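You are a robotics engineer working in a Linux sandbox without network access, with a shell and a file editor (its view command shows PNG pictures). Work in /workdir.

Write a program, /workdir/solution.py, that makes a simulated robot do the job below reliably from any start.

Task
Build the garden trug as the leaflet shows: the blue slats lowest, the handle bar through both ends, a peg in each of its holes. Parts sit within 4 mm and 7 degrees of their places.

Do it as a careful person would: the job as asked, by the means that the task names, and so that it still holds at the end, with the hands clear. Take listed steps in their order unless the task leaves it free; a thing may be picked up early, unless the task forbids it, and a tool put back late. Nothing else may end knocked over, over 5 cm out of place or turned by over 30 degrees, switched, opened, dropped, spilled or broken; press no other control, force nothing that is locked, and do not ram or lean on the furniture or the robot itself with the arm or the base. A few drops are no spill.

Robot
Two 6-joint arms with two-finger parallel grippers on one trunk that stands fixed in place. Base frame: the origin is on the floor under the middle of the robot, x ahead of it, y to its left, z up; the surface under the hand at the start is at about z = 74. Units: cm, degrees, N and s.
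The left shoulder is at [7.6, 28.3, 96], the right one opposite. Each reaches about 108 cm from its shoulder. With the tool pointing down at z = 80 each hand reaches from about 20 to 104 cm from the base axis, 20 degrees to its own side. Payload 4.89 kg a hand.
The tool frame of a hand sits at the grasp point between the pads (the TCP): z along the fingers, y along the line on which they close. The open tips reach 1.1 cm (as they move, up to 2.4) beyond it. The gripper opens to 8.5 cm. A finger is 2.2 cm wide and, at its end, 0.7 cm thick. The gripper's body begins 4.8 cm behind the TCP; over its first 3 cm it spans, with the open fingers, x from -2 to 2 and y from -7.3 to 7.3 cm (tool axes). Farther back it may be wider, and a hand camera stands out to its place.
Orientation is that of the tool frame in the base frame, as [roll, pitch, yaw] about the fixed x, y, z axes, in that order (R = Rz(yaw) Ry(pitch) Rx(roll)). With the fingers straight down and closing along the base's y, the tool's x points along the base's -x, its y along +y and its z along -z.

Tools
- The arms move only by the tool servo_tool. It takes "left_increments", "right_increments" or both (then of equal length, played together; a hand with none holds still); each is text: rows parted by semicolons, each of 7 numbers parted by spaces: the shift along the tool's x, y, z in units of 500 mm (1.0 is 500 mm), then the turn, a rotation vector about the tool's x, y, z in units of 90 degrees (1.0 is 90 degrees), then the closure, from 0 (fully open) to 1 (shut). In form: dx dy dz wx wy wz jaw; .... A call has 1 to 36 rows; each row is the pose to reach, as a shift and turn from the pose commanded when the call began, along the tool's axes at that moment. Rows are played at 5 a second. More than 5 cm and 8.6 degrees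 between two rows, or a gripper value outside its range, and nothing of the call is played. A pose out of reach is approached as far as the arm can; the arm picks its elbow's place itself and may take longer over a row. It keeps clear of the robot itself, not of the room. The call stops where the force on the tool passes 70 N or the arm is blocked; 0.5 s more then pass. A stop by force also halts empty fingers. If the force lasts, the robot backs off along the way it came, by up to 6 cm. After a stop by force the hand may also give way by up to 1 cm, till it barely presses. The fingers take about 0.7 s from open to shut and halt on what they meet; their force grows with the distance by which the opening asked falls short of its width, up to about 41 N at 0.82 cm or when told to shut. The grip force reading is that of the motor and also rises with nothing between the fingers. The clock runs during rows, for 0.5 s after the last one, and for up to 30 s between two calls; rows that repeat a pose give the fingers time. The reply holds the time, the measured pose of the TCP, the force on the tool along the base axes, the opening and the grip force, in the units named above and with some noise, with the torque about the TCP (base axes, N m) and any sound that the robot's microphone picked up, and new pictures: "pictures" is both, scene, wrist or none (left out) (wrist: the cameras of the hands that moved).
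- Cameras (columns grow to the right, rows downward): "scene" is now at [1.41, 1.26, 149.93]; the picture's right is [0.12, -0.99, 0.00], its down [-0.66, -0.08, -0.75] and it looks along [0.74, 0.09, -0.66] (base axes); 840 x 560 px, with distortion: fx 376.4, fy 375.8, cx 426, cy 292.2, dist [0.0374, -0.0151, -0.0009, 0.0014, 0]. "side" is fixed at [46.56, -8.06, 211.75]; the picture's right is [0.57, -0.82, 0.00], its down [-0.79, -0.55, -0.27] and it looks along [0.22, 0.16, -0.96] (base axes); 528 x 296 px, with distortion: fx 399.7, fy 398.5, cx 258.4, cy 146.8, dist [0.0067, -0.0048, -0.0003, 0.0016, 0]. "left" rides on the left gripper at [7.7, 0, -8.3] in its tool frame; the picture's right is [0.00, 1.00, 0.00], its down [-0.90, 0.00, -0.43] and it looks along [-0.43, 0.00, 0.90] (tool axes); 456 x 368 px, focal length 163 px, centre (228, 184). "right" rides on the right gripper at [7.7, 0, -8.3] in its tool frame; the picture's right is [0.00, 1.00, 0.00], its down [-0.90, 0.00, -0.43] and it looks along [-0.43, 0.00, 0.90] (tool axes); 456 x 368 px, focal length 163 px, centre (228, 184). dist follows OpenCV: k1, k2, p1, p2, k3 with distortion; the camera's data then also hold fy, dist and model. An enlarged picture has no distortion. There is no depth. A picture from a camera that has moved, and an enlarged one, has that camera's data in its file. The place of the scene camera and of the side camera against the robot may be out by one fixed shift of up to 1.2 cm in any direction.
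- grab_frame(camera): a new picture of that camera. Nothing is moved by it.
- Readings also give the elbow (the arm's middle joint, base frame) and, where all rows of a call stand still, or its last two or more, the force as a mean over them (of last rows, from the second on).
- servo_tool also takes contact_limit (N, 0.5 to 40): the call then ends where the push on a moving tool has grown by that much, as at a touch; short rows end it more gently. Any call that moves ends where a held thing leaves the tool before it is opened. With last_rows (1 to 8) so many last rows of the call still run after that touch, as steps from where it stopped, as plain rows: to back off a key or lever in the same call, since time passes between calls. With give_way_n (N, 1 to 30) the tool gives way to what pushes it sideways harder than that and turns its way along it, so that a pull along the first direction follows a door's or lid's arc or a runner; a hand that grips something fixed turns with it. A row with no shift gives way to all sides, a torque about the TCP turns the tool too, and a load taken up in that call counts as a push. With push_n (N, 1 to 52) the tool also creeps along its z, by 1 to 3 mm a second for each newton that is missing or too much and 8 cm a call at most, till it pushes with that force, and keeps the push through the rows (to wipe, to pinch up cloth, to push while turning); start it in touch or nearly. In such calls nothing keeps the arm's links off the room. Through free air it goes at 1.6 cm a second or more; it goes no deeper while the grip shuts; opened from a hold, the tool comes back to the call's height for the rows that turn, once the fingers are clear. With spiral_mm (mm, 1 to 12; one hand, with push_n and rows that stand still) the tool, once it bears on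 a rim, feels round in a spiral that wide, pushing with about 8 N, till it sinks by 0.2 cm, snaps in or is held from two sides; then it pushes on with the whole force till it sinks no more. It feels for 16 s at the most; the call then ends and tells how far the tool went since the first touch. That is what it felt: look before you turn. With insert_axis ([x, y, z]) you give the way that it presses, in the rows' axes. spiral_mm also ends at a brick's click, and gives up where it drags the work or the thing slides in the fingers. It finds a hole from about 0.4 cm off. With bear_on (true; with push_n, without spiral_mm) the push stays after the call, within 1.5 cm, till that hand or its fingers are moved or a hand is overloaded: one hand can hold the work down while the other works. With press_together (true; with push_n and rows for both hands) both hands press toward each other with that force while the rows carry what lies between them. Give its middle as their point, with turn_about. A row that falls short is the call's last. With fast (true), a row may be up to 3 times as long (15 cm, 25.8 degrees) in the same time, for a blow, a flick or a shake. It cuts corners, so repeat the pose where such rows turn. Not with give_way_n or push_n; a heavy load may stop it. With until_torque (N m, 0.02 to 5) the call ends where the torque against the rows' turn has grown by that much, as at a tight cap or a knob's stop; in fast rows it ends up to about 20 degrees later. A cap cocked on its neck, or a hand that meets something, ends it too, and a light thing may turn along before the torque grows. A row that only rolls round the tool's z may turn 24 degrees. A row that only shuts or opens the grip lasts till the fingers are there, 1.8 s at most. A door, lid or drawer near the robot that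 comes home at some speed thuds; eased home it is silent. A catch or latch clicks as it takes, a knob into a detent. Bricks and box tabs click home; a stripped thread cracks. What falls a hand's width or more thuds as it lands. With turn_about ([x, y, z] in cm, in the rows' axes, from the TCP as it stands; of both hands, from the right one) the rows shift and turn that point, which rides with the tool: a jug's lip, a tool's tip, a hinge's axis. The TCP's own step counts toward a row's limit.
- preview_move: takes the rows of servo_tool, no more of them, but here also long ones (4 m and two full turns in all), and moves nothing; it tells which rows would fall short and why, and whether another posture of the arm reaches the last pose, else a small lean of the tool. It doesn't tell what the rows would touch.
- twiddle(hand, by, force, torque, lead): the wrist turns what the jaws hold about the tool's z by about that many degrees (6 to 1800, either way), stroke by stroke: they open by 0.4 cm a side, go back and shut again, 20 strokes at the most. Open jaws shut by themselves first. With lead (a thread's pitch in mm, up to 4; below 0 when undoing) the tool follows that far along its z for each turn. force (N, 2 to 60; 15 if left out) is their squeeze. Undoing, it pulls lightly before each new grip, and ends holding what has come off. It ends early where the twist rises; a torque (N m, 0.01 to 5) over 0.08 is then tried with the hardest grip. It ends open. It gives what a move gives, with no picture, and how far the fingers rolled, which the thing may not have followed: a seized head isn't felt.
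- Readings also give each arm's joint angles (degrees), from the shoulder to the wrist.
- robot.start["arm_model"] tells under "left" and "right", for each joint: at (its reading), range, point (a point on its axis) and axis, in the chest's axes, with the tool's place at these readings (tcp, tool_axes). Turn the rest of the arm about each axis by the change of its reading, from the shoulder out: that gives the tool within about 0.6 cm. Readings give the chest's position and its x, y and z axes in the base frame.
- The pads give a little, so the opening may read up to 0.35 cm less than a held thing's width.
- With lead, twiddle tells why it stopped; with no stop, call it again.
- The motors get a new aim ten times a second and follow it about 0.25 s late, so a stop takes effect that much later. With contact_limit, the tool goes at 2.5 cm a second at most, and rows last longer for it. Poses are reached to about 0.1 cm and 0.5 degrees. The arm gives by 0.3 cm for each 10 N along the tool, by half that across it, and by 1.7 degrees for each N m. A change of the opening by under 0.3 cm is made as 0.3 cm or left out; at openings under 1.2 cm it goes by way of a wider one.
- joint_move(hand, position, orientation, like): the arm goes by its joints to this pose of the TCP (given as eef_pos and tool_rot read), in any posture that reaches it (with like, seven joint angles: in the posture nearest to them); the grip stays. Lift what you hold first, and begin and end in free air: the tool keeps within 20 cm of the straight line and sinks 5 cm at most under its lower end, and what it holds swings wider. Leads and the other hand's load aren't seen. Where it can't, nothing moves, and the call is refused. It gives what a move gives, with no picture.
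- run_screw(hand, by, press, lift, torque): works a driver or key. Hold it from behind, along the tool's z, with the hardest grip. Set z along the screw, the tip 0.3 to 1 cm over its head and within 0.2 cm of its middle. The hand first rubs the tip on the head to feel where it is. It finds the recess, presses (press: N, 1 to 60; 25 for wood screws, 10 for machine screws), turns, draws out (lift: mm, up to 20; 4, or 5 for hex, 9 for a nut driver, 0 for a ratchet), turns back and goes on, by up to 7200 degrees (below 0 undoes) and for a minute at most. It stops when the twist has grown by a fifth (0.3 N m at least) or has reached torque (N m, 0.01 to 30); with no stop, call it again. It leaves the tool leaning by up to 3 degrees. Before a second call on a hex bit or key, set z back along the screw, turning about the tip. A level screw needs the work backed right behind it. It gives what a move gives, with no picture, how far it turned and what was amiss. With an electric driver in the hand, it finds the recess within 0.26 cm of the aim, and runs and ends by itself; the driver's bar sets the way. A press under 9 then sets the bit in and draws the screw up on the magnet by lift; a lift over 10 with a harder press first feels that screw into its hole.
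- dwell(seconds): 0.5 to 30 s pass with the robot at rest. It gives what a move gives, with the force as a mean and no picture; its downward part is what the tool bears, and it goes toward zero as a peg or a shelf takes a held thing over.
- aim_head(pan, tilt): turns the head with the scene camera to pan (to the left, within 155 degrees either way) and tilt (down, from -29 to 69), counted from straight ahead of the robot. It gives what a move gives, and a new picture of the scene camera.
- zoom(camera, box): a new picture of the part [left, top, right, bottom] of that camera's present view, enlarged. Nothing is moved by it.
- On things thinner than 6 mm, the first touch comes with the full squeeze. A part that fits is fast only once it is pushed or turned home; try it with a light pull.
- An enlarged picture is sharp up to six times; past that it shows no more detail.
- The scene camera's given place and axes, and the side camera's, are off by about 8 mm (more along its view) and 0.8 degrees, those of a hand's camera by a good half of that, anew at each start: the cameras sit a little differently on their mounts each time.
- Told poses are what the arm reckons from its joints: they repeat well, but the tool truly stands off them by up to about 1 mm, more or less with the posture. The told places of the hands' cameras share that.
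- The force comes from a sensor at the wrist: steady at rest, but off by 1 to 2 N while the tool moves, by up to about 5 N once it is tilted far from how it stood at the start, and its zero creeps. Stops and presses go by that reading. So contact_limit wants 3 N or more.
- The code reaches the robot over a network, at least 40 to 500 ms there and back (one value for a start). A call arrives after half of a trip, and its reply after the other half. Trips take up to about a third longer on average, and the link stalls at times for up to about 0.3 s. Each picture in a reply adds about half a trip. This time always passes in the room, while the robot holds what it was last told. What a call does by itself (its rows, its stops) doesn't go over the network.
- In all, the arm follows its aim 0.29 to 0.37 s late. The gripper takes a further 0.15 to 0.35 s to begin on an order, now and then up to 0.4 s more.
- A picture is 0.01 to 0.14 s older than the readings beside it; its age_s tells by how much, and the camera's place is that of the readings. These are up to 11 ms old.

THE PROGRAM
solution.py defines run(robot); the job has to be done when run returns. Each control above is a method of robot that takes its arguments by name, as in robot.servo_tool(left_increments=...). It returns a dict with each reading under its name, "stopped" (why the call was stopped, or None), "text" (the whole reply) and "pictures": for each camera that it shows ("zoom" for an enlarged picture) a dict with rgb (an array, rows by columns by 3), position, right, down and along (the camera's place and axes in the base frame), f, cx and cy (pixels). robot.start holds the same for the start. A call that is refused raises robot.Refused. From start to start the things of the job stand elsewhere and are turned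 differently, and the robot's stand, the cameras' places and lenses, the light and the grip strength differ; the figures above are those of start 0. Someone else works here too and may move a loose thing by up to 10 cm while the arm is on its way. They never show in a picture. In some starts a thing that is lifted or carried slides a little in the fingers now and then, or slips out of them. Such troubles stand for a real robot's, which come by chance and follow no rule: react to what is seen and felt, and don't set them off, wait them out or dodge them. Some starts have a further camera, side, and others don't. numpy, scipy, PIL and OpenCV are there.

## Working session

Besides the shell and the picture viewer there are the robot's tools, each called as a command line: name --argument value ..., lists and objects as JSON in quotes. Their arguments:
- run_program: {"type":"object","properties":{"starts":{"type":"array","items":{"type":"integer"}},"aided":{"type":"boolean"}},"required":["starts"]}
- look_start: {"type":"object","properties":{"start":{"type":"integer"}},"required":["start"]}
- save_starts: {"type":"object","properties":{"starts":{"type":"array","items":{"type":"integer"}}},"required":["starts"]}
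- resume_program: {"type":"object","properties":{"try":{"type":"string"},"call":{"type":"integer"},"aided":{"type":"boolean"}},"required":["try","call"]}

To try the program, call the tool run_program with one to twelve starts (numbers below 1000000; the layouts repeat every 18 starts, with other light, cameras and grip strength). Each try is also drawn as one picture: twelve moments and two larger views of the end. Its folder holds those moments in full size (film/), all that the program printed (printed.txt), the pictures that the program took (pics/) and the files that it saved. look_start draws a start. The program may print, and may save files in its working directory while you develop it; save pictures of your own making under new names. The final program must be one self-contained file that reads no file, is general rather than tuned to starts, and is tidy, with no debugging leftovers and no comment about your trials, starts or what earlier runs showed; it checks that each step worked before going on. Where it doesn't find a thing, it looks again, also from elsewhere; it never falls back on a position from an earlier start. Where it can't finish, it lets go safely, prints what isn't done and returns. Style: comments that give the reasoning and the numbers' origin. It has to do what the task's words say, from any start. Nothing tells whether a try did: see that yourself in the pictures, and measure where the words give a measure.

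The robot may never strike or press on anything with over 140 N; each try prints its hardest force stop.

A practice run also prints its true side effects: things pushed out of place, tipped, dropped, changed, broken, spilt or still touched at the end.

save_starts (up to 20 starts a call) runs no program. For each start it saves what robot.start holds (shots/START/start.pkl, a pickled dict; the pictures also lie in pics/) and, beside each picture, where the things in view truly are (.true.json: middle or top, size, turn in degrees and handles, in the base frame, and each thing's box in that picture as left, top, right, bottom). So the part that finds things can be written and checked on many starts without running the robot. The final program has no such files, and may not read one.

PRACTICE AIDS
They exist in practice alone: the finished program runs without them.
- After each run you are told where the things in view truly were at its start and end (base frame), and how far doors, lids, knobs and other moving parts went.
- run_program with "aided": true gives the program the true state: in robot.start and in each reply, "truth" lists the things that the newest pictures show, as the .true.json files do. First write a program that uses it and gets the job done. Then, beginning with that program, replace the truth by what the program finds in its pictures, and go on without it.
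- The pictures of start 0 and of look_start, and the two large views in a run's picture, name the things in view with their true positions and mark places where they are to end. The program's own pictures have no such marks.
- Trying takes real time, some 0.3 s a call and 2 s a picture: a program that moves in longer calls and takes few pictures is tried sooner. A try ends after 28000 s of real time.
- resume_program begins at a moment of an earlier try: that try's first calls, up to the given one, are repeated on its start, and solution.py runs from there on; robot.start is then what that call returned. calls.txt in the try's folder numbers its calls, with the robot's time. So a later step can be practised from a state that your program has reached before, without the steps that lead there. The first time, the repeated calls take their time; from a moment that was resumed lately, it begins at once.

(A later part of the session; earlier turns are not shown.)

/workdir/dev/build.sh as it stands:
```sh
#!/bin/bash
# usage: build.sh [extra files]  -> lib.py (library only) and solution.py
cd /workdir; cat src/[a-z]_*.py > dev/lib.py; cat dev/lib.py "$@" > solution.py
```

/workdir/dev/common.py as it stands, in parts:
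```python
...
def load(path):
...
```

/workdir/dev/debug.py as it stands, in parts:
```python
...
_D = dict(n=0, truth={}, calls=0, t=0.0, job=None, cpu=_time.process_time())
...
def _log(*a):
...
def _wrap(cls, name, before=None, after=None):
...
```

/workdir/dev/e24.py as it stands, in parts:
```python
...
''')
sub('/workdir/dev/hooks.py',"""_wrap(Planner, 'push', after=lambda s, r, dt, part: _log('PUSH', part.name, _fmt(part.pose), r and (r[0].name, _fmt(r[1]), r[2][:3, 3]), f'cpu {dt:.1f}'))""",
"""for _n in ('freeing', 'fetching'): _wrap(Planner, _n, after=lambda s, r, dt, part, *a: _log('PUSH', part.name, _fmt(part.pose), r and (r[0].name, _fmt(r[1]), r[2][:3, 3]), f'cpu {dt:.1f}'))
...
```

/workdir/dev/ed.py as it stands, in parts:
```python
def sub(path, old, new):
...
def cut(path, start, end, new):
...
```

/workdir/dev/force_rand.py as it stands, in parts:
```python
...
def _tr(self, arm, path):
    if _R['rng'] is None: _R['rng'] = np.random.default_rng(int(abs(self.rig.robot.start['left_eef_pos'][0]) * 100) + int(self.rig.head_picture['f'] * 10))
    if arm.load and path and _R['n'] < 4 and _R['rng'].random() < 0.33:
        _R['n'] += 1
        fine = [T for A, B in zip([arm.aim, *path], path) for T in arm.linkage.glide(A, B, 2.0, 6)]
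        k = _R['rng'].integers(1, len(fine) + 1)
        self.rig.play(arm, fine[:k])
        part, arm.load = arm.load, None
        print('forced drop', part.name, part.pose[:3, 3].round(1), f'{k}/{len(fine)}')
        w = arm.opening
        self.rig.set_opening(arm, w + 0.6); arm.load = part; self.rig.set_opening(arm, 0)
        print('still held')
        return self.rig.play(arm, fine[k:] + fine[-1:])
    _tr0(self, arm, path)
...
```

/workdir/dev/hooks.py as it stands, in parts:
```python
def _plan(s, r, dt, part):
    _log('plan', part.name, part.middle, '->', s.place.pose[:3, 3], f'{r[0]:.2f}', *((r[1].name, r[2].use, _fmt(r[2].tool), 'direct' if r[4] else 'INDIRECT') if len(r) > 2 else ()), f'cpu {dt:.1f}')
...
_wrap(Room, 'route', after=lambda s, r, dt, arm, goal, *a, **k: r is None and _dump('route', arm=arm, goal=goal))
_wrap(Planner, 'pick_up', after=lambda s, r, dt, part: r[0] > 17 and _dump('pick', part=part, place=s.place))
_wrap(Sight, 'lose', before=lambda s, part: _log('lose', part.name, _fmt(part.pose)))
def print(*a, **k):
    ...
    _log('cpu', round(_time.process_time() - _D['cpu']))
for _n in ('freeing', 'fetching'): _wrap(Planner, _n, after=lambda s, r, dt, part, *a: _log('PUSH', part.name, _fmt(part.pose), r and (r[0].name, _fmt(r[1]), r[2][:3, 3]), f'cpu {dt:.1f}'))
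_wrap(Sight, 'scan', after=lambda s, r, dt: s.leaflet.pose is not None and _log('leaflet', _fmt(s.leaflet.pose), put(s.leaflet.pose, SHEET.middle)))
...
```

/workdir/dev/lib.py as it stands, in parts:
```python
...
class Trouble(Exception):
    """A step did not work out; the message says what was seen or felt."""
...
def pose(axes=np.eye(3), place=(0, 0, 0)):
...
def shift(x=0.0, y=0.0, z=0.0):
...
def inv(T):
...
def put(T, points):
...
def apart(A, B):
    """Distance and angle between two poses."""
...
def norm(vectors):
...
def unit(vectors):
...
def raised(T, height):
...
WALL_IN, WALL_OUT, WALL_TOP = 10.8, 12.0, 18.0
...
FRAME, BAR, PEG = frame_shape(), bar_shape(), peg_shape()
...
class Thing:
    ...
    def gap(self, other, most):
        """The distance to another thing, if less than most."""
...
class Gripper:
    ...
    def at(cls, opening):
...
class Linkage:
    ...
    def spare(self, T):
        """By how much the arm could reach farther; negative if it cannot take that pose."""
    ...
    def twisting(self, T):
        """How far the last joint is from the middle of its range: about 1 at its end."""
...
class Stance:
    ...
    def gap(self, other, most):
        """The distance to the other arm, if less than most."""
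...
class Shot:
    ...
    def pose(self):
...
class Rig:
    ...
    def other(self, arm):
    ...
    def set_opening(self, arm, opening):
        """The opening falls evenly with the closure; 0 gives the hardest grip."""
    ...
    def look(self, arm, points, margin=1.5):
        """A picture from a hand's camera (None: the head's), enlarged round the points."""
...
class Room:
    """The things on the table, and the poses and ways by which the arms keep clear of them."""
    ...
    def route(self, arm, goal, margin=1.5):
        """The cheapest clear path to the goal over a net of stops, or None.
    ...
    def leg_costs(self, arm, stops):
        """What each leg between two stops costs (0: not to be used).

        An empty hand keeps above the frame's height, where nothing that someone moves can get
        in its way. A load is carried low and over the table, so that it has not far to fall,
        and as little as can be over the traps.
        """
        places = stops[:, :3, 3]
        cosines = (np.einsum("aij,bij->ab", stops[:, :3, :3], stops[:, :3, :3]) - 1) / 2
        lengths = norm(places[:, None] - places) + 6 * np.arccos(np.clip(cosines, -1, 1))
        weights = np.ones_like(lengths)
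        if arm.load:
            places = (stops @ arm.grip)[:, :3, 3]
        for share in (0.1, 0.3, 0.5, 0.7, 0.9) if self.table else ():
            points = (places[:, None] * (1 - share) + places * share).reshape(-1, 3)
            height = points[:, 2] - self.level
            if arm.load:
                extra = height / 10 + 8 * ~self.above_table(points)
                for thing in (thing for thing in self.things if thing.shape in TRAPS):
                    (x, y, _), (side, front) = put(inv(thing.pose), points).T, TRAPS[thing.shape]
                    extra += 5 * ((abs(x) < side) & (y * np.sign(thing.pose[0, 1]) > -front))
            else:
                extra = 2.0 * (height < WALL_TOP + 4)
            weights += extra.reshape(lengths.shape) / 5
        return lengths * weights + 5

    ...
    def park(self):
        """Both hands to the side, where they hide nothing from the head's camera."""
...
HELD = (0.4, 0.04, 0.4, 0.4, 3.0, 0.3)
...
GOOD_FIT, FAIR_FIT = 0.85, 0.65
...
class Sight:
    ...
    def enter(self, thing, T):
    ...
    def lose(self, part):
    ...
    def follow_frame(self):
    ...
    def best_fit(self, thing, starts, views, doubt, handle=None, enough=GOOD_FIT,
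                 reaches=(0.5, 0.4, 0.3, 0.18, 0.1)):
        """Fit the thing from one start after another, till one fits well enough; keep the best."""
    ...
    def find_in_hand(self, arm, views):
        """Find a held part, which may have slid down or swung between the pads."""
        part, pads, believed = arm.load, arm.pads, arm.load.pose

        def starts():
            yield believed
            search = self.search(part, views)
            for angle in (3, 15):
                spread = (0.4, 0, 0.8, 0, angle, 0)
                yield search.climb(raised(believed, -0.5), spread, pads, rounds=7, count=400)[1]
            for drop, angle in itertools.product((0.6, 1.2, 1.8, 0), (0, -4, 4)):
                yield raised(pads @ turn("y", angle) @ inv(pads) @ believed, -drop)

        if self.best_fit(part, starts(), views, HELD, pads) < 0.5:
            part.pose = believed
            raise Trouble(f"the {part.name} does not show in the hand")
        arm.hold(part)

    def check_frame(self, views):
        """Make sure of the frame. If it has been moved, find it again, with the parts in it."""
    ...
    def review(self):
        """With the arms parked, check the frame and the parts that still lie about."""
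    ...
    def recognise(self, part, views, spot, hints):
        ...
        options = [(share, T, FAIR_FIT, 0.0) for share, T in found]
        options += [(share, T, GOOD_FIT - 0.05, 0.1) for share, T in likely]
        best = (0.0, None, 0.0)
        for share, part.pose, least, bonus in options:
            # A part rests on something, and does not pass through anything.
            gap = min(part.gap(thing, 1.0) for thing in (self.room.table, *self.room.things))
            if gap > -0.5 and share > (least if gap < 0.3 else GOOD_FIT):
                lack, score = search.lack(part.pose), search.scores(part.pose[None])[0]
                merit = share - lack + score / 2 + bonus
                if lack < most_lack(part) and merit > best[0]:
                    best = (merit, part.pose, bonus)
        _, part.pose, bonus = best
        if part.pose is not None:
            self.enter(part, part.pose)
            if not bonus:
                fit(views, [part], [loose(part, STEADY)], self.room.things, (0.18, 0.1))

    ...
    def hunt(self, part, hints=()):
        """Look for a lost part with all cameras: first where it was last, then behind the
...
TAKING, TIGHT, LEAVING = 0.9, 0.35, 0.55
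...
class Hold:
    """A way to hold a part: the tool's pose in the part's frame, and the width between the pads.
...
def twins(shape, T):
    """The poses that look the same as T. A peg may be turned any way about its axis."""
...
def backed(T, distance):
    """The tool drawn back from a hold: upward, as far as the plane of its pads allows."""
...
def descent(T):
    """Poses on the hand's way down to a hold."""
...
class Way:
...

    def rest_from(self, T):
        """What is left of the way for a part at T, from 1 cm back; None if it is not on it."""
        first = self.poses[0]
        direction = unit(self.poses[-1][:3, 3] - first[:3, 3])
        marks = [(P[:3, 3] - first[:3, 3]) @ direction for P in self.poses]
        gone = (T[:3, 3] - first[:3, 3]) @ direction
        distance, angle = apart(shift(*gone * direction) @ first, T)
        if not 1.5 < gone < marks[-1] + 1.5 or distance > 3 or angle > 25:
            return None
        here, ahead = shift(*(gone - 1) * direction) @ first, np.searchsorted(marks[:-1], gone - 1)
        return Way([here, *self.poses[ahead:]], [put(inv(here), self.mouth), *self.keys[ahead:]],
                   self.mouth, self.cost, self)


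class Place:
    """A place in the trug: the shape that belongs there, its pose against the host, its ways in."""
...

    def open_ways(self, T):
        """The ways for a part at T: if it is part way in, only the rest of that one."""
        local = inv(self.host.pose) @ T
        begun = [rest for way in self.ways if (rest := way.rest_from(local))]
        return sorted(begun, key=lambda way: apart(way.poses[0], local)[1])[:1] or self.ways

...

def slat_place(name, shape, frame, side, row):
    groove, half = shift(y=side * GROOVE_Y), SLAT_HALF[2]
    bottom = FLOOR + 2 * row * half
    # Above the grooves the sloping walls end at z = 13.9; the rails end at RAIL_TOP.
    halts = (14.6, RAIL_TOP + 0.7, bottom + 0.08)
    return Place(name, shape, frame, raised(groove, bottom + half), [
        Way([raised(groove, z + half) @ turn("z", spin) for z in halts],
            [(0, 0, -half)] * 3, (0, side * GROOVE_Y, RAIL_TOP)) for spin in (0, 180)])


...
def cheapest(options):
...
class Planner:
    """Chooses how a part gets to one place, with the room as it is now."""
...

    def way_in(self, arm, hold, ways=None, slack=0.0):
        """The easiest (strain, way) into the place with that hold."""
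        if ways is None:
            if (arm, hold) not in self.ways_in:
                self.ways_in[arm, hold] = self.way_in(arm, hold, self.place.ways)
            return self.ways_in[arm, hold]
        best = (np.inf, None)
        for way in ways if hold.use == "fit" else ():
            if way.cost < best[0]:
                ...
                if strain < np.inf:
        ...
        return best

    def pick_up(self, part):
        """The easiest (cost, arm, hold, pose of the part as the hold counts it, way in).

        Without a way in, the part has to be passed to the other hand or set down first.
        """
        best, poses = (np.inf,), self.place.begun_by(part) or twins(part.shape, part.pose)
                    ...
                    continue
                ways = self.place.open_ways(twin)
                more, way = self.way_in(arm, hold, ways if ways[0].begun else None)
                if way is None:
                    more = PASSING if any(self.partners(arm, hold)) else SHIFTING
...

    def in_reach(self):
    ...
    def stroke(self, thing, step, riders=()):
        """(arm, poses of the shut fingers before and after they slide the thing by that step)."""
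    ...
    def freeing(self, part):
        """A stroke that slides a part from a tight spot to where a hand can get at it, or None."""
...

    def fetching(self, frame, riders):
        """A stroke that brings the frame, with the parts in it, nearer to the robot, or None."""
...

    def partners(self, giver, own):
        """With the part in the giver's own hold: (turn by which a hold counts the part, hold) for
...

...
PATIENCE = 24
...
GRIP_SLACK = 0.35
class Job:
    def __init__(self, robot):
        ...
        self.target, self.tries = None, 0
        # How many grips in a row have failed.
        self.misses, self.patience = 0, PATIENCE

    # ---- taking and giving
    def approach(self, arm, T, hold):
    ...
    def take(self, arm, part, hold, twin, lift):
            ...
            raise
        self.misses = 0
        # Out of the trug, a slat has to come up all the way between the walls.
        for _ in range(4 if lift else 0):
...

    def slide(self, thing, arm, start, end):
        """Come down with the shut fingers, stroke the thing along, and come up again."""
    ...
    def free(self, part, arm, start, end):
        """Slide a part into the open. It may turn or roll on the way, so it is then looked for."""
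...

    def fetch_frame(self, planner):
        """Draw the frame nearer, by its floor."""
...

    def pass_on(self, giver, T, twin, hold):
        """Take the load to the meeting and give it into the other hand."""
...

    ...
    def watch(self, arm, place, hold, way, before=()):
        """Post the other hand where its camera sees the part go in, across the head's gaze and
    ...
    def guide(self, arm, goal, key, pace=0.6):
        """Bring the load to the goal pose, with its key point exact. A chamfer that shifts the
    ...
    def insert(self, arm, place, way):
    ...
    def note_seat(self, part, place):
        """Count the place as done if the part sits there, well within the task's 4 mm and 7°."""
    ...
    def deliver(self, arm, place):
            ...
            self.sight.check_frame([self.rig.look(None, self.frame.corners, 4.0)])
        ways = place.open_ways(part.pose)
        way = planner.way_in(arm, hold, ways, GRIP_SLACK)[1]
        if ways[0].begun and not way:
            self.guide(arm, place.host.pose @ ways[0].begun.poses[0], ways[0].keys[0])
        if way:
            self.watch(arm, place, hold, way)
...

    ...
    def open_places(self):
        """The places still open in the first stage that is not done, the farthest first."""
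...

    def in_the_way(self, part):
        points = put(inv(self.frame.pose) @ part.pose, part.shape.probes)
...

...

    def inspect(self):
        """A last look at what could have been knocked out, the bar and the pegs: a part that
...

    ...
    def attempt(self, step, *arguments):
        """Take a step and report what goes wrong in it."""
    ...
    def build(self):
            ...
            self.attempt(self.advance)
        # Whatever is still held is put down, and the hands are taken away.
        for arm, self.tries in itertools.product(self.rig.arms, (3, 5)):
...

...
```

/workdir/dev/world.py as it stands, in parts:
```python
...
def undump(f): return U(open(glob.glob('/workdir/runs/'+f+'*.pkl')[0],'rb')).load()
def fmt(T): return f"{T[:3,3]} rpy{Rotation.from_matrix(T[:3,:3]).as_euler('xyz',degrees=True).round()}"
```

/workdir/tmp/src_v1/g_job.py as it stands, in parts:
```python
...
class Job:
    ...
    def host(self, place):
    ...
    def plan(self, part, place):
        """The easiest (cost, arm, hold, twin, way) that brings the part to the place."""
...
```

```bash
cd /workdir/dev; cp -r ../src ../tmp/src_v2; cat > e30.py <<'EOF'
from ed import *
cut('g','    def open_ways(self, T):','def slat_place(','''    def rest_from(self, T):
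        """What is left of the way in for a part at T, if it is part way in."""
        local = inv(self.host.pose) @ T
        rests = filter(None, (way.rest_from(local) for way in self.ways))
        return min(rests, key=lambda way: apart(way.poses[0], local)[1], default=None)

    def begun_by(self, part):
        """Those of the part's look-alike poses in which it is on a way in already."""
        return [T for T in twins(part.shape, part.pose) if self.rest_from(T)]


''')
cut('g','    def way_in(self, arm, hold, ways=None','    def pick_up(','''    def way_in(self, arm, hold, rest=None, slack=0.0):
        """The easiest (strain, way) into the place with that hold, or along the rest of a way."""
        if (arm, hold, rest) in self.ways_in:
            return self.ways_in[arm, hold, rest]
        best = (np.inf, None)
        for way in [rest] if rest else self.place.ways:
            if hold.use == "fit" and way.cost < best[0]:
                poses = [self.place.host.pose @ station @ hold.tool for station in way.poses]
                poses += [backed(poses[-1], 2), backed(poses[-1], 4)]
                strain = self.room.strain(arm, poses[::-1], hold.width + 2 * LEAVING, slack=slack)
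                if strain < np.inf:
                    strain += way.cost + arm.linkage.twisting(poses[0])
                    best = cheapest([best, (strain, way)])
        self.ways_in[arm, hold, rest] = best
        return best

''')
sub('g','''                ways = self.place.open_ways(twin)
                more, way = self.way_in(arm, hold, ways if ways[0].begun else None)
''','''                more, way = self.way_in(arm, hold, self.place.rest_from(twin))
''')
cut('g','    def fetching(self','    def partners(','''    def drawing(self, frame, riders, direction):
        """A stroke that draws the frame, with the parts in it, roughly that way, or None."""
        slides = sorted(self.slides(frame, riders),
                        key=lambda s: s[0] - s[1] @ direction + norm(s[1]) / 2)
        strokes = (self.stroke(frame, step, riders) for _, step in slides if step @ direction > 2)
        return next(filter(None, strokes), None)

''')
sub('e','''                    extra += 5 * ((abs(x) < side) & (y * np.sign(thing.pose[0, 1]) > -front))
''','''                    extra += 5 * ((abs(x) < side) & (y * np.sign(thing.pose[0, 1]) > -front))
                    # To a peg that falls in under the bar, the trug would have to be undone.
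                    if thing.shape is FRAME and arm.load.shape is PEG:
                        extra += 20 * ((abs(x) < WALL_IN) & (abs(y) < front))
''')
sub('h','''        # How many grips in a row have failed.
        self.misses, self.patience = 0, PATIENCE
''','''        # How many grips in a row have failed, and a part that no hand has been able to get at.
        self.misses, self.stuck = 0, None
        self.patience = PATIENCE
''')
sub('h','''        self.misses = 0
        # Out of the trug''','''        self.misses, self.stuck = 0, None if part is self.stuck else self.stuck
        # Out of the trug''')
cut('h','    def fetch_frame(','    def pass_on(','''    def draw_frame(self, planner, direction):
        """Draw the frame that way by its floor. False if there is no room for that."""
        rig, sight, frame = self.rig, self.sight, self.frame
        riders = [part for part in sight.parts if part.seat is not None]
        if stroke := planner.drawing(frame, riders, unit(direction * np.array([1, 1, 0]))):
            arm, start, end = stroke
            self.approach(arm, start, Hold(None, 0, play=0))
            self.slide(frame, arm, start, end)
            sight.follow_frame()
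            sight.check_frame([rig.look(camera, frame.corners, 4.0) for camera in (arm, None)])
        return bool(stroke)

    def take_out(self, stuck):
        """Take hold of one of the parts put in last, the nearest to the stuck one, to lay it
        aside. False if there is none that a hand can draw out."""
        filled = [[place for place in stage if place.part] for stage in self.stages]
        for place in sorted(next(filter(None, filled[::-1]), []),
                            key=lambda place: norm(place.part.middle - stuck.middle)):
            part = place.part
            *plan, way = Planner(self.room, place).pick_up(part)
            if plan and way:
                self.target, place.part, part.seat = place, None, None
                self.patience -= 2
                self.take(plan[1], part, *plan[2:], lift=False)
                plan[1].use = "shift"
                return True
        return False

    def make_room(self, planner, part):
        """For a part that no hand can get at, even after a fresh look: if the trug hems it in,
        draw that away or undo it a little."""
        if part is self.stuck and part.gap(self.frame, 6) < 6:
            away = self.frame.middle - part.middle
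            if not self.inside(part) and self.draw_frame(planner, away) or self.take_out(part):
                return
        self.stuck = part
        self.sight.lose(part)
        raise Trouble(f"no hand can get at the {part.name}", weight=3)

''')
sub('h','''        ways = place.open_ways(part.pose)
        way = planner.way_in(arm, hold, ways, GRIP_SLACK)[1]
        if ways[0].begun and not way:
            self.guide(arm, place.host.pose @ ways[0].begun.poses[0], ways[0].keys[0])
''','''        rest = place.rest_from(part.pose)
        way = planner.way_in(arm, hold, rest, GRIP_SLACK)[1]
        if rest and not way:
            self.guide(arm, place.host.pose @ rest.begun.poses[0], rest.keys[0])
''')
cut('h','    def in_the_way(','    def inspect(','''    def inside(self, part):
        points = put(inv(self.frame.pose) @ part.pose, part.shape.probes)
        return (abs(points[:, :2]) < FRAME.half[:2]).all(1).any()

    def loose_parts(self, places):
        """Make sure of the parts that lie about. Returns those that are due for these places,
        and those that the trug hems in."""
        sight = self.sight
        self.room.park()
        sight.review()
        parts = [part for part in sight.parts if part.seat is None]
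        for part in parts:
            due = part.shape is places[0].shape
            # A part that lies unseen might be knocked over, so none stays lost for long.
            if part.pose is None and (due or part.clue is not None or not self.target):
                sight.hunt(part, [place.pose for place in places if due])
        parts = [part for part in parts if part.pose is not None]
        return ([part for part in parts if part.shape is places[0].shape],
                [part for part in parts if part is self.stuck or self.inside(part)])

    def fit_next(self, places):
        """Bring one of the parts for these places as far as one hand can."""
        due, hemmed = self.loose_parts(places)
        if not due:
            raise Trouble(f"there is nothing to be seen that makes {places[0].name}", weight=6)
        if any(self.note_seat(part, place) for part in due for place in places):
            return
        # A part that is half in comes first, then one that the trug hems in. If that is not due
        # yet, it gets a place with no way in, and so is laid aside.
        begun = [([part], place) for part in due for place in places if place.begun_by(part)]
        early = [([part], Place("aside", part.shape, self.frame, np.eye(4), []))
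                 for part in hemmed if part not in due]
        parts, self.target = [*begun, *early, (hemmed or due, places[0])][0]
        planner = Planner(self.room, self.target)
        if not (begun or hemmed or planner.in_reach()):
            if not self.draw_frame(planner, -self.frame.middle):
                raise Trouble("the frame stands out of reach", weight=6)
            return
        cost, *plan, part = cheapest([(*planner.pick_up(part), part) for part in parts])
        # If grips keep failing, the spot is tighter than it looks.
        if (cost == np.inf or self.misses > 1) and (stroke := planner.freeing(part)):
            self.free(part, *stroke)
        elif cost == np.inf:
            self.make_room(planner, part)
        else:
            arm, hold, twin, way = plan
            if way:
                self.watch(arm, self.target, hold, way, descent(twin @ hold.tool))
            self.take(arm, part, hold, twin, lift=not begun)
            if way:
                self.insert(arm, self.target, way)

''')
sub('/workdir/dev/hooks.py',"('freeing', 'fetching')","('freeing', 'drawing')")
EOF
python3 e30.py; grep -n "fetching\|open_ways\|in_the_way" ../src/*.py *.py | grep -v "^e[0-9]"; ./build.sh; cat t_far.py
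```

```text
lib.py:1854:    def open_ways(self, T):
lib.py:1862:        return [T for T in twins(part.shape, part.pose) if self.open_ways(T)[0].begun]
lib.py:1951:                ways = self.place.open_ways(twin)
lib.py:2011:    def fetching(self, frame, riders):
lib.py:2201:        stroke = planner.fetching(frame, [part for part in sight.parts if part.seat is not None])
lib.py:2350:        ways = place.open_ways(part.pose)
lib.py:2371:    def in_the_way(self, part):
lib.py:2393:        fallen = [part for part in parts if self.in_the_way(part)]
from world import *
for x,y,yaw in [(93,18,-83),(95,22,-84),(96.5,22,-84),(98.3,21.9,-84),(101,18,-83),(95,8,-90),(97,10,-100),(95,28,-100),(96,22,-110)]:
    job=world(9);s,room=job.sight,job.room
    s.frame.pose=shift(x,y,74)@turn('z',yaw); s.leaflet.pose=shift(x+12,y,74)@turn('z',-90)
    out=[]
    for stage in job.stages:
        for place in sorted(stage,key=lambda p:-p.pose[0,3]):
            P=Planner(room,place)
            o=''
            for arm in job.rig.arms:
                c=min((h.cost+P.way_in(arm,h)[0] for h in holds(place.shape)[::1]))
                o+=f'{arm.name[0]}{c:.0f}' if c<np.inf else ''
            out.append(o or '-')
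            part=next(p for p in s.parts if p.shape is place.shape and p.seat is None)
            part.pose=place.pose;part.seat=inv(s.frame.pose)@part.pose
    print(x,y,yaw,out,flush=True)
```

```bash
cd /workdir/dev; cat > e31.py <<'EOF'
from ed import *
sub('h','''        self.misses, self.stuck = 0, None if part is self.stuck else self.stuck
''','''        self.misses = 0
        if part is self.stuck:
            self.stuck = None
''')
sub('h','''            *plan, way = Planner(self.room, place).pick_up(part)
            if plan and way:
                self.target, place.part, part.seat = place, None, None
                self.patience -= 2
                self.take(plan[1], part, *plan[2:], lift=False)
                plan[1].use = "shift"
                return True
''','''            cost, *plan = Planner(self.room, place).pick_up(part)
            arm, hold, twin, way = plan if cost < np.inf else [None] * 4
            if way:
                self.target, place.part, part.seat = place, None, None
                self.patience -= 1
                self.take(arm, part, hold, twin, lift=False)
                arm.use = "shift"
                return True
''')
EOF
python3 e31.py; ./build.sh; cat > t_chain.py <<'EOF'
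from world import *
np.set_printoptions(precision=1,suppress=True,linewidth=180)
def mock(job):
    s,room=job.sight,job.room
    job.stuck=None
    room.park=lambda:None; s.review=lambda:None
    def hunt(part,hints=()):
        if part.clue is not None: s.enter(part,part.clue)
        part.clue=None
    s.hunt=hunt; job.watch=lambda *a:None
    s.check_frame=lambda v:True; job.rig.look=lambda *a:None
    def setarm(arm,T):
        arm.pose=arm.aim=T
        if arm.load: arm.load.pose=T@arm.grip
    def take(arm,part,hold,twin,lift):
        print('  take',part.name,arm.name,hold.use,hold.opening,fmt(twin@hold.tool))
        part.pose=twin;setarm(arm,twin@hold.tool);arm.opening=hold.width;arm.hold(part);arm.use=hold.use;job.tries=0
        if part is job.stuck: job.stuck=None
        if lift: setarm(arm,raised(arm.pose,15))
    job.take=take
    def guide(arm,goal,key,pace=0):
        setarm(arm,goal@inv(arm.grip));print('  guide',fmt(arm.pose),arm.linkage.spare(arm.pose))
    job.guide=guide
    def set_down(arm,T):
        print('  set down',T is not None and fmt(T), 'route', T is not None and room.route(arm,raised(T,3)) is not None)
        setarm(arm,T);p=arm.load;arm.load=None;s.lose(p);setarm(arm,arm.rest)
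    job.set_down=set_down
    def insert(arm,place,way):
        p=arm.load;arm.load=None;p.pose=place.pose;job.note_seat(p,place);setarm(arm,arm.rest);print('  insert',p.name)
    job.insert=insert
    def pass_on(giver,T,twin,hold):
        p=giver.load;p.pose=p.pose@twin;giver.hold(p);setarm(giver,T);giver.load=None;setarm(giver,giver.rest)
        take(job.rig.other(giver),p,hold,p.pose,False)
    job.pass_on=pass_on
    job.approach=lambda *a:None;job.reach_for=lambda *a:None
    def slide(thing,arm,start,end):
        print('  slide',thing.name,arm.name,(end-start)[:3,3]);thing.pose=end@inv(start)@thing.pose;job.patience-=2
    job.slide=slide;job.inspected=True
for f in sys.argv[1:]:
    d=undump(f);job=d['job'];mock(job);job.patience=20;print(f,fmt(d['part'].pose),fmt(job.frame.pose))
    while job.patience>0 and job.open_places():
        t=time.time();job.attempt(job.advance);print(f'   {time.time()-t:.0f}s',round(job.patience,1))
    print('open',job.open_places())
EOF
(python3 t_chain.py 032_start13/d0507_pick > ../tmp/p1.txt 2>&1 &) ; python3 t_chain.py 032_start30/d0315_pick; sleep 45; cat ../tmp/p1.txt
```

```text
032_start30/d0315_pick [76.7 25.7 77.7] rpy[-1.  1.  4.] [74.1 20.  74. ] rpy[-0. -0. 90.]
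Trouble: no hand can get at the peg.
   18s 16.8
  take peg left fit 3.4000000000000004 [74.2  5.3 92.9] rpy[180. -30.  90.]
   21s 15.6
  guide [74.1  5.4 98.4] rpy[179. -30.  91.] 4.526409066184229
  set down [60.7  1.  79.9] rpy[180. -30. 180.] route True
   1s 15.4
  take bar left fit 3.8 [74.2  5.5 90.7] rpy[179. -15.  90.]
   20s 14.2
  guide [ 74.3 -22.7  90.8] rpy[180. -15.  90.] -1.0
  set down [59.   7.5 76.9] rpy[180. -15.  90.] route False
   9s 14.0
  take peg left fit 2.3 [75.3 24.9 81. ] rpy[-179.   29. -150.]
   2s 13.8
  set down [57.3 -6.  79.9] rpy[180.  30. 180.] route True
   1s 13.6
  take bar left fit 3.8 [59.   7.5 76.9] rpy[180. -15.  90.]
  insert bar
   0s 13.4
  take peg right fit 3.4000000000000004 [58.5 -6.1 79.7] rpy[-180.    0. -165.]
  insert peg
   16s 13.2
  take peg left fit 3.4000000000000004 [59.4  0.8 79.7] rpy[180.   0. 150.]
  insert peg
   8s 13.0
open []
032_start13/d0507_pick [95.1 20.5 76.4] rpy[ 0.  0. -1.] [86.7 17.  74. ] rpy[-0. -0. 87.]
Trouble: no hand can get at the peg.
   12s 16.8
  take peg left fit 3.4000000000000004 [87.2 31.6 93. ] rpy[-180.  -30.  -90.]
   34s 15.6
  guide [87.3 31.6 98.4] rpy[-179.  -30.  -93.] 6.905809264171637
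  set down [65.7  8.  79.9] rpy[180. -30. 180.] route True
   0s 15.4
  take bar left fit 3.8 [87.4 31.5 90.7] rpy[-179.  -15.  -93.]
   34s 14.2
  guide [88.8 59.7 90.8] rpy[-180.  -15.  -93.] 3.7710014918403516
  set down [69.  14.5 76.9] rpy[180. -15.  90.] route True
   1s 14.0
  slide frame left [-7.8 -1.7  0. ]
   14s 11.8
  take peg left fit 3.4000000000000004 [94.5 20.5 79.7] rpy[180.  15. 180.]
   1s 11.6
  set down [63.4  1.  79.9] rpy[180.  15. 180.] route True
   1s 11.4
  take bar left fit 3.8 [69.  43.5 76.9] rpy[180. -15. -90.]
  insert bar
   0s 11.2
  take peg left fit 3.4000000000000004 [64.5  7.9 79.7] rpy[180.   0. 165.]
  insert peg
   14s 11.0
  take peg left fit 3.4000000000000004 [64.4  0.8 79.7] rpy[180.   0. 150.]
  insert peg
   9s 10.8
open []
```

```bash
cd /workdir/dev; cat > e32.py <<'EOF'
from ed import *
sub('g','''    def pick_up(self, part):
        """The easiest (cost, arm, hold, pose of the part as the hold counts it, way in).

        Without a way in, the part has to be passed to the other hand or set down first.
        """''','''    def pick_up(self, part, seated=False):
        """The easiest (cost, arm, hold, pose of the part as the hold counts it, way in).

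        Without a way in, the part has to be passed to the other hand or set down first. For a
        seated part, which is to be drawn out again, all of its way counts.
        """''')
sub('g','''                more, way = self.way_in(arm, hold, self.place.rest_from(twin))
''','''                rest = self.place.rest_from(twin)
                more, way = self.way_in(arm, hold, rest.begun if seated else rest)
''')
sub('h','Planner(self.room, place).pick_up(part)\n','Planner(self.room, place).pick_up(part, seated=True)\n')
sub('/workdir/dev/hooks.py',"def _plan(s, r, dt, part):","def _plan(s, r, dt, part, **k):")
sub('/workdir/dev/hooks.py',"lambda s, r, dt, part: r[0] > 17","lambda s, r, dt, part, **k: r[0] > 17")
EOF
python3 e32.py; ./build.sh; (python3 t_chain.py 032_start14/d0348_pick > ../tmp/p1.txt 2>&1 &) ; python3 t_chain.py 032_start30/d0315_pick; sleep 45; cat ../tmp/p1.txt; cat t_rec.py; python3 t_rec.py -v 032_start14/d0348_rec
```

```text
032_start30/d0315_pick [76.7 25.7 77.7] rpy[-1.  1.  4.] [74.1 20.  74. ] rpy[-0. -0. 90.]
Trouble: no hand can get at the peg.
   23s 16.8
  take peg left fit 3.4000000000000004 [74.2  5.3 92.9] rpy[180. -30.  90.]
   26s 15.6
  guide [74.1  5.4 98.4] rpy[179. -30.  91.] 4.526409066184229
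  set down [60.7  1.  79.9] rpy[180. -30. 180.] route True
   1s 15.4
  take bar left fit 3.8 [74.1 34.5 90.7] rpy[-179.  -15.  -90.]
   27s 14.2
  guide [73.9 62.7 90.8] rpy[-180.  -15.  -90.] 16.7615227432845
  set down [59.   7.5 76.9] rpy[180. -15.  90.] route True
   3s 14.0
  take peg left fit 2.3 [75.3 24.9 81. ] rpy[-179.   29. -150.]
   2s 13.8
  set down [57.3 -6.  79.9] rpy[180.  30. 180.] route True
   0s 13.6
  take bar left fit 3.8 [59.   7.5 76.9] rpy[180. -15.  90.]
  insert bar
   0s 13.4
  take peg right fit 3.4000000000000004 [58.5 -6.1 79.7] rpy[-180.    0. -165.]
  insert peg
   20s 13.2
  take peg left fit 3.4000000000000004 [59.4  0.8 79.7] rpy[180.   0. 150.]
  insert peg
   11s 13.0
open []
032_start14/d0348_pick [87.1 21.8 75.5] rpy[85. -0. 76.] [86.4 22.1 74. ] rpy[-0.  0. 79.]
Trouble: no hand can get at the plain slat.
   6s 16.8
  take blue slat left fit 2.7 [91.5 23.2 79. ] rpy[-180.    0. -101.]
   6s 15.6
  guide [91.4 23.1 92.5] rpy[-180.   -0. -101.] 2.571682032288251
  set down [64.  3. 78.] rpy[-180.    0.  -90.] route True
   2s 15.4
  take blue slat left fit 2.7 [82.2 25.  79. ] rpy[-179.    0. -101.]
   6s 14.2
  guide [82.2 25.  92.4] rpy[-180.   -0. -101.] 11.726922036911319
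  set down [69. -4. 78.] rpy[-180.    0.  -90.] route True
   1s 14.0
Trouble: no hand can get at the plain slat.
   5s 10.8
Trouble: no hand can get at the plain slat.
   5s 7.6
Trouble: no hand can get at the plain slat.
   6s 4.4
Trouble: no hand can get at the plain slat.
   6s 1.2
Trouble: no hand can get at the plain slat.
   6s -2.0
open [<lib.Place object at 0x7f1c6c5541a0>, <lib.Place object at 0x7f1c6d2925d0>]
from world import *
np.set_printoptions(precision=2,suppress=True,linewidth=180)
b0=Sight.best_fit
def bf(self,thing,*a,**k):
    r=b0(self,thing,*a,**k)
    if '-v' in sys.argv: print('     ',thing.shape in CREASED,round(r,2),fmt(thing.pose))
    return r
Sight.best_fit=bf
for f in [a for a in sys.argv[1:] if a!='-v']:
    d=undump(f);job=d['job'];views=d['views'];s=job.sight;part=d['part'];job.room.snags=[]
    hints=[T for T in d['hints'] if not (abs(T[2,1])>0.9999 and abs(T[2,3]-job.room.level-1.65)<0.1)]
    s.recognise(part,views,d['spot'],hints)
    if part.pose is None: print(f,'none');continue
    print(f,fmt(part.pose),'local',fmt(inv(s.frame.pose)@part.pose))
    pl=Planner(job.room,job.open_places()[0]);r=pl.pick_up(part);print('  pick',round(r[0],1),len(r)>2 and (r[1].name,r[2].use,r[2].opening,fmt(r[2].tool)))
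    if r[0]==np.inf: st=pl.freeing(part);print('  free',st and (st[0].name,fmt(st[1]),(st[2]-st[1])[:3,3]))
      False 0.37 [88.37 -5.77 69.36] rpy[161. -65. 116.]
      False 0.32 [88.94 -5.03 70.95] rpy[112. -66. 118.]
      False 0.43 [87.53 -5.61 66.91] rpy[ 60. -58. 122.]
      False 0.33 [88.17 -6.43 68.36] rpy[-12. -59. 113.]
      True 0.83 [86.65 22.03 75.44] rpy[84. -0. 76.]
      True 0.61 [90.97 21.12 80.72] rpy[-2. -0. 79.]
      True 0.62 [81.79 23.02 80.93] rpy[-0.  1. 79.]
      True 0.35 [87.28 -5.38 74.42] rpy[ 90.   0. 121.]
      True 0.27 [87.61 -5.66 75.63] rpy[ 90.   0. 121.]
      True 0.37 [87.43 21.74 75.73] rpy[90.  0. 81.]
      True 0.82 [86.67 22.03 75.57] rpy[90.  0. 76.]
      True 0.66 [86.56 22.05 75.6 ] rpy[90.  0. 78.]
      True 0.44 [84.94 22.31 75.7 ] rpy[90.  0. 77.]
032_start14/d0348_rec [86.65 22.03 75.44] rpy[84. -0. 76.] local [ 0.   -0.22  1.48] rpy[84. -0. -2.]
  pick inf False
  free None
```

```bash
cd /workdir/dev; cat > e33.py <<'EOF'
from ed import *
sub('f','''merit = share - lack + score / 2 + bonus
''','''merit = share - lack + score / 2 + bonus + min(gap + 0.1, 0) / 2
''')
EOF
python3 e33.py; ./build.sh; python3 t_rec.py 032_start14/d0348_rec; cat t_reg.py; (python3 t_reg.py 0 > ../tmp/r0.txt 2>&1 &); (python3 t_reg.py 1 > ../tmp/r1.txt 2>&1 &) ; sleep 520; cat ../tmp/r0.txt ../tmp/r1.txt | grep -v same | tail -40
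```

```text
032_start14/d0348_rec [86.67 22.03 75.57] rpy[90.  0. 76.] local [ 0.   -0.23  1.61] rpy[90.  0. -2.]
  pick 27.2 ('left', 'pass', 4.5, '[ 3.5  -1.89  0.  ] rpy[ 90.   0. 180.]')
from world import *
import re
np.set_printoptions(precision=1,suppress=True,linewidth=180)
files=sorted(glob.glob('/workdir/runs/0[2-3]*/d*_rec.pkl'))[int(sys.argv[1])::2]
for f in files:
    run,name=f.split('/')[-2:];call=int(name[1:5])
    line=[l for l in open(f'/workdir/runs/{run}/log.txt') if 'RECOGNISE' in l and int(l[1:].split()[0])==call]
    if not line or 'slat' not in line[0] or run.startswith('028'): continue
    try: d=undump(f'{run}/{name[:-4]}')
    except Exception as e: print(run,name,'ERR',repr(e)[:60]);continue
    job=d['job'];s=job.sight;part=d['part']
    if s.leaflet.pose is not None: s.refine_leaflet(d['views'])
    s.recognise(part,d['views'],d['spot'],d['hints'])
    m=re.search(r'\] \[([^\]]*)\] rpy\[([^\]]*)\]',line[0].split('RECOGNISE')[1])
    old=None if not m else pose(Rotation.from_euler('xyz',[float(x) for x in m[2].split()],degrees=True).as_matrix(),[float(x) for x in m[1].split()])
    same=(old is None and part.pose is None) or (old is not None and part.pose is not None and differ(part.shape,old,part.pose)<0.25)
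    print(run,name,'same' if same else 'DIFF '+str(old is not None and fmt(old))+' -> '+str(part.pose is not None and fmt(part.pose)),flush=True)
020_start1 d0274_rec.pkl DIFF False -> [86.5 21.  75.6] rpy[90.  0. 69.]
020_start11 d0182_rec.pkl DIFF [93.5 33.4 74.9] rpy[71. -1. 90.] -> [93.5 33.4 74.9] rpy[103.  -0. -90.]
021_start14 d0299_rec.pkl DIFF False -> [87.3 21.8 75.6] rpy[90.  0. 79.]
021_start14 d0321_rec.pkl DIFF False -> [87.3 21.8 75.6] rpy[90.  0. 78.]
021_start14 d0344_rec.pkl DIFF False -> [87.2 21.8 75.6] rpy[90.  0. 78.]
021_start14 d0412_rec.pkl DIFF [81.8 23.  80.8] rpy[-0.  1. 78.] -> [87.6 21.7 75.6] rpy[90.  0. 80.]
021_start14 d0434_rec.pkl DIFF False -> [87.3 21.8 75.6] rpy[90.  0. 78.]
021_start14 d0457_rec.pkl DIFF False -> [87.2 21.8 75.6] rpy[90.  0. 78.]
021_start14 d0482_rec.pkl DIFF False -> [87.6 21.7 75.6] rpy[90.  0. 81.]
021_start16 d0459_rec.pkl DIFF False -> [81.4 15.4 75.6] rpy[ 90.   0. 102.]
021_start16 d0481_rec.pkl DIFF False -> [81.3 15.5 75.7] rpy[ 90.   0. 102.]
032_start14 d0334_rec.pkl DIFF [86.6 22.  75.4] rpy[84. -0. 76.] -> [86.6 22.  75.5] rpy[90. -1. 76.]
021_start14 d0288_rec.pkl DIFF False -> [87.3 21.8 75.6] rpy[90.  0. 79.]
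021_start14 d0310_rec.pkl DIFF False -> [87.3 21.8 75.6] rpy[90.  0. 79.]
021_start14 d0332_rec.pkl DIFF False -> [87.2 21.8 75.6] rpy[90.  0. 79.]
021_start14 d0401_rec.pkl DIFF False -> [87.4 21.8 75.6] rpy[90.  0. 79.]
021_start14 d0423_rec.pkl DIFF False -> [87.2 21.8 75.7] rpy[90.  0. 79.]
021_start14 d0471_rec.pkl DIFF False -> [87.3 21.8 75.6] rpy[90.  0. 79.]
021_start14 d0493_rec.pkl DIFF False -> [87.2 21.8 75.6] rpy[90.  0. 78.]
021_start14 d0516_rec.pkl DIFF False -> [87.2 21.8 75.6] rpy[90.  0. 78.]
021_start16 d0448_rec.pkl DIFF False -> [81.4 15.4 75.6] rpy[ 90.   0. 102.]
```

```bash
cd /workdir; grep -h "best_fit find_in_hand" runs/0[12]*/log.txt runs/03*/log.txt | awk '{for(i=1;i<=NF;i++) if($i ~ /^0\.[0-9]+$/){print $i; break}}' | sort -n | head -30 | tr '\n' ' '; grep "best_fit find_in_hand" runs/0[123]*/log.txt | grep -E " 0\.[0-6][0-9]? \[" | cut -c1-170; sleep 120; cat tmp/r0.txt tmp/r1.txt | grep -v same | grep -v "021_start1[46]"; cat tmp/r0.txt tmp/r1.txt | grep -c same; pgrep -f t_reg
```

```text
0.52 0.66 0.68 0.68 0.68 0.7 0.71 0.71 0.71 0.72 0.72 0.73 0.74 0.74 0.76 0.76 0.76 0.76 0.76 0.77 0.78 0.78 0.78 0.78 0.78 0.78 0.79 0.79 0.79 0.79 runs/012_start15/log.txt:[ 65   184s]   best_fit find_in_hand blue slat 0.68 [84.17 10.97 85.15] rpy[  0.9  -0.1 -90.2] o018_find_in_hand.jpg cpu 1.7
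runs/012_start15/log.txt:[167   399s]   best_fit find_in_hand plain slat 0.66 [84.12 10.83 85.09] rpy[  0.3  -0.5 -90.2] o043_find_in_hand.jpg cpu 1.9
runs/012_start15/log.txt:[320   771s]   best_fit find_in_hand peg 0.68 [79.29 23.96 94.56] rpy[  2.1   0.3 -89.9] o066_find_in_hand.jpg cpu 1.3
runs/015_start50/log.txt:[270   589s]   best_fit find_in_hand peg 0.68 [83.9   9.39 92.97] rpy[   0.1   -0.6 -101.3] o044_find_in_hand.jpg cpu 1.1
runs/032_start31/log.txt:[ 51   133s]   best_fit find_in_hand blue slat 0.52 [87.93 20.74 89.09] rpy[  0.1   3.6 -91.5] o014_find_in_hand.jpg cpu 1.5
020_start1 d0274_rec.pkl DIFF False -> [86.5 21.  75.6] rpy[90.  0. 69.]
020_start11 d0182_rec.pkl DIFF [93.5 33.4 74.9] rpy[71. -1. 90.] -> [93.5 33.4 74.9] rpy[103.  -0. -90.]
032_start14 d0334_rec.pkl DIFF [86.6 22.  75.4] rpy[84. -0. 76.] -> [86.6 22.  75.5] rpy[90. -1. 76.]
162
```

```bash
cd /workdir/dev; cat > e34.py <<'EOF'
from ed import *
sub('f',"if self.best_fit(part, starts(), views, HELD, pads) < 0.5:","if self.best_fit(part, starts(), views, HELD, pads) < FAIR_FIT - 0.05:")
EOF
python3 e34.py; cat > force_inside.py <<'EOF'
_R = dict(n=0, rng=None)
_tr0 = Room.travel
def _tr(self, arm, path):
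    job = _D['job']
    if _R['rng'] is None:
        _R['rng'] = rng = np.random.default_rng(int(abs(self.rig.robot.start['left_eef_pos'][0]) * 100) + int(self.rig.head_picture['f'] * 10))
        _R['what'] = [(5, 'in'), (6, 'in'), (6, 'in'), (6, 'behind'), (5, 'behind'), (3, 'in'), (2, 'in'), (3, 'behind')][rng.integers(8)]
    rng, (count, where) = _R['rng'], _R['what']
    if arm.load and path and not _R['n'] and sum(p.seat is not None for p in job.sight.parts) == count:
        _R['n'] = 1
        peg, F = arm.load.shape is PEG, job.frame.pose
        far = np.sign(F[0, 1])
        for k in range(12):
            local = (rng.uniform(-7, 7) * peg, rng.choice((-1, 1)) * 2.5 if peg else rng.uniform(-1.5, 1.5), 20 if peg else 15) if where == 'in' else (rng.uniform(-6, 6), far * 8.5, 14 + k)
            T = path[-1] if not peg else arm.aim
            T = shift(*put(F, local) - (T @ arm.grip)[:3, 3]) @ T
            if arm.linkage.spare(T) > 1 and (way := self.route(arm, T, 0.5)): break
        else:
            print('no forced drop'); return _tr0(self, arm, path)
        _tr0(self, arm, way)
        part, arm.load = arm.load, None
        print('forced drop', count, where, part.name, part.pose[:3, 3].round(1))
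        w = arm.opening
        self.rig.set_opening(arm, w + 0.6); arm.load = part; self.rig.set_opening(arm, 0)
        raise Trouble('still held')
    _tr0(self, arm, path)
Room.travel = _tr
_wrap(Job, 'take_out', after=lambda s, r, dt, p: _log('>>>', 'TAKE OUT', r))
_wrap(Job, 'draw_frame', after=lambda s, r, dt, *p: _log('>>>', 'DRAW', r))
EOF
cd ..; dev/build.sh dev/debug.py dev/hooks.py dev/force_inside.py; python3 -c "import solution" && rm -f log.txt; awk 'length>100' src/*.py
```

```text
(no output)
```

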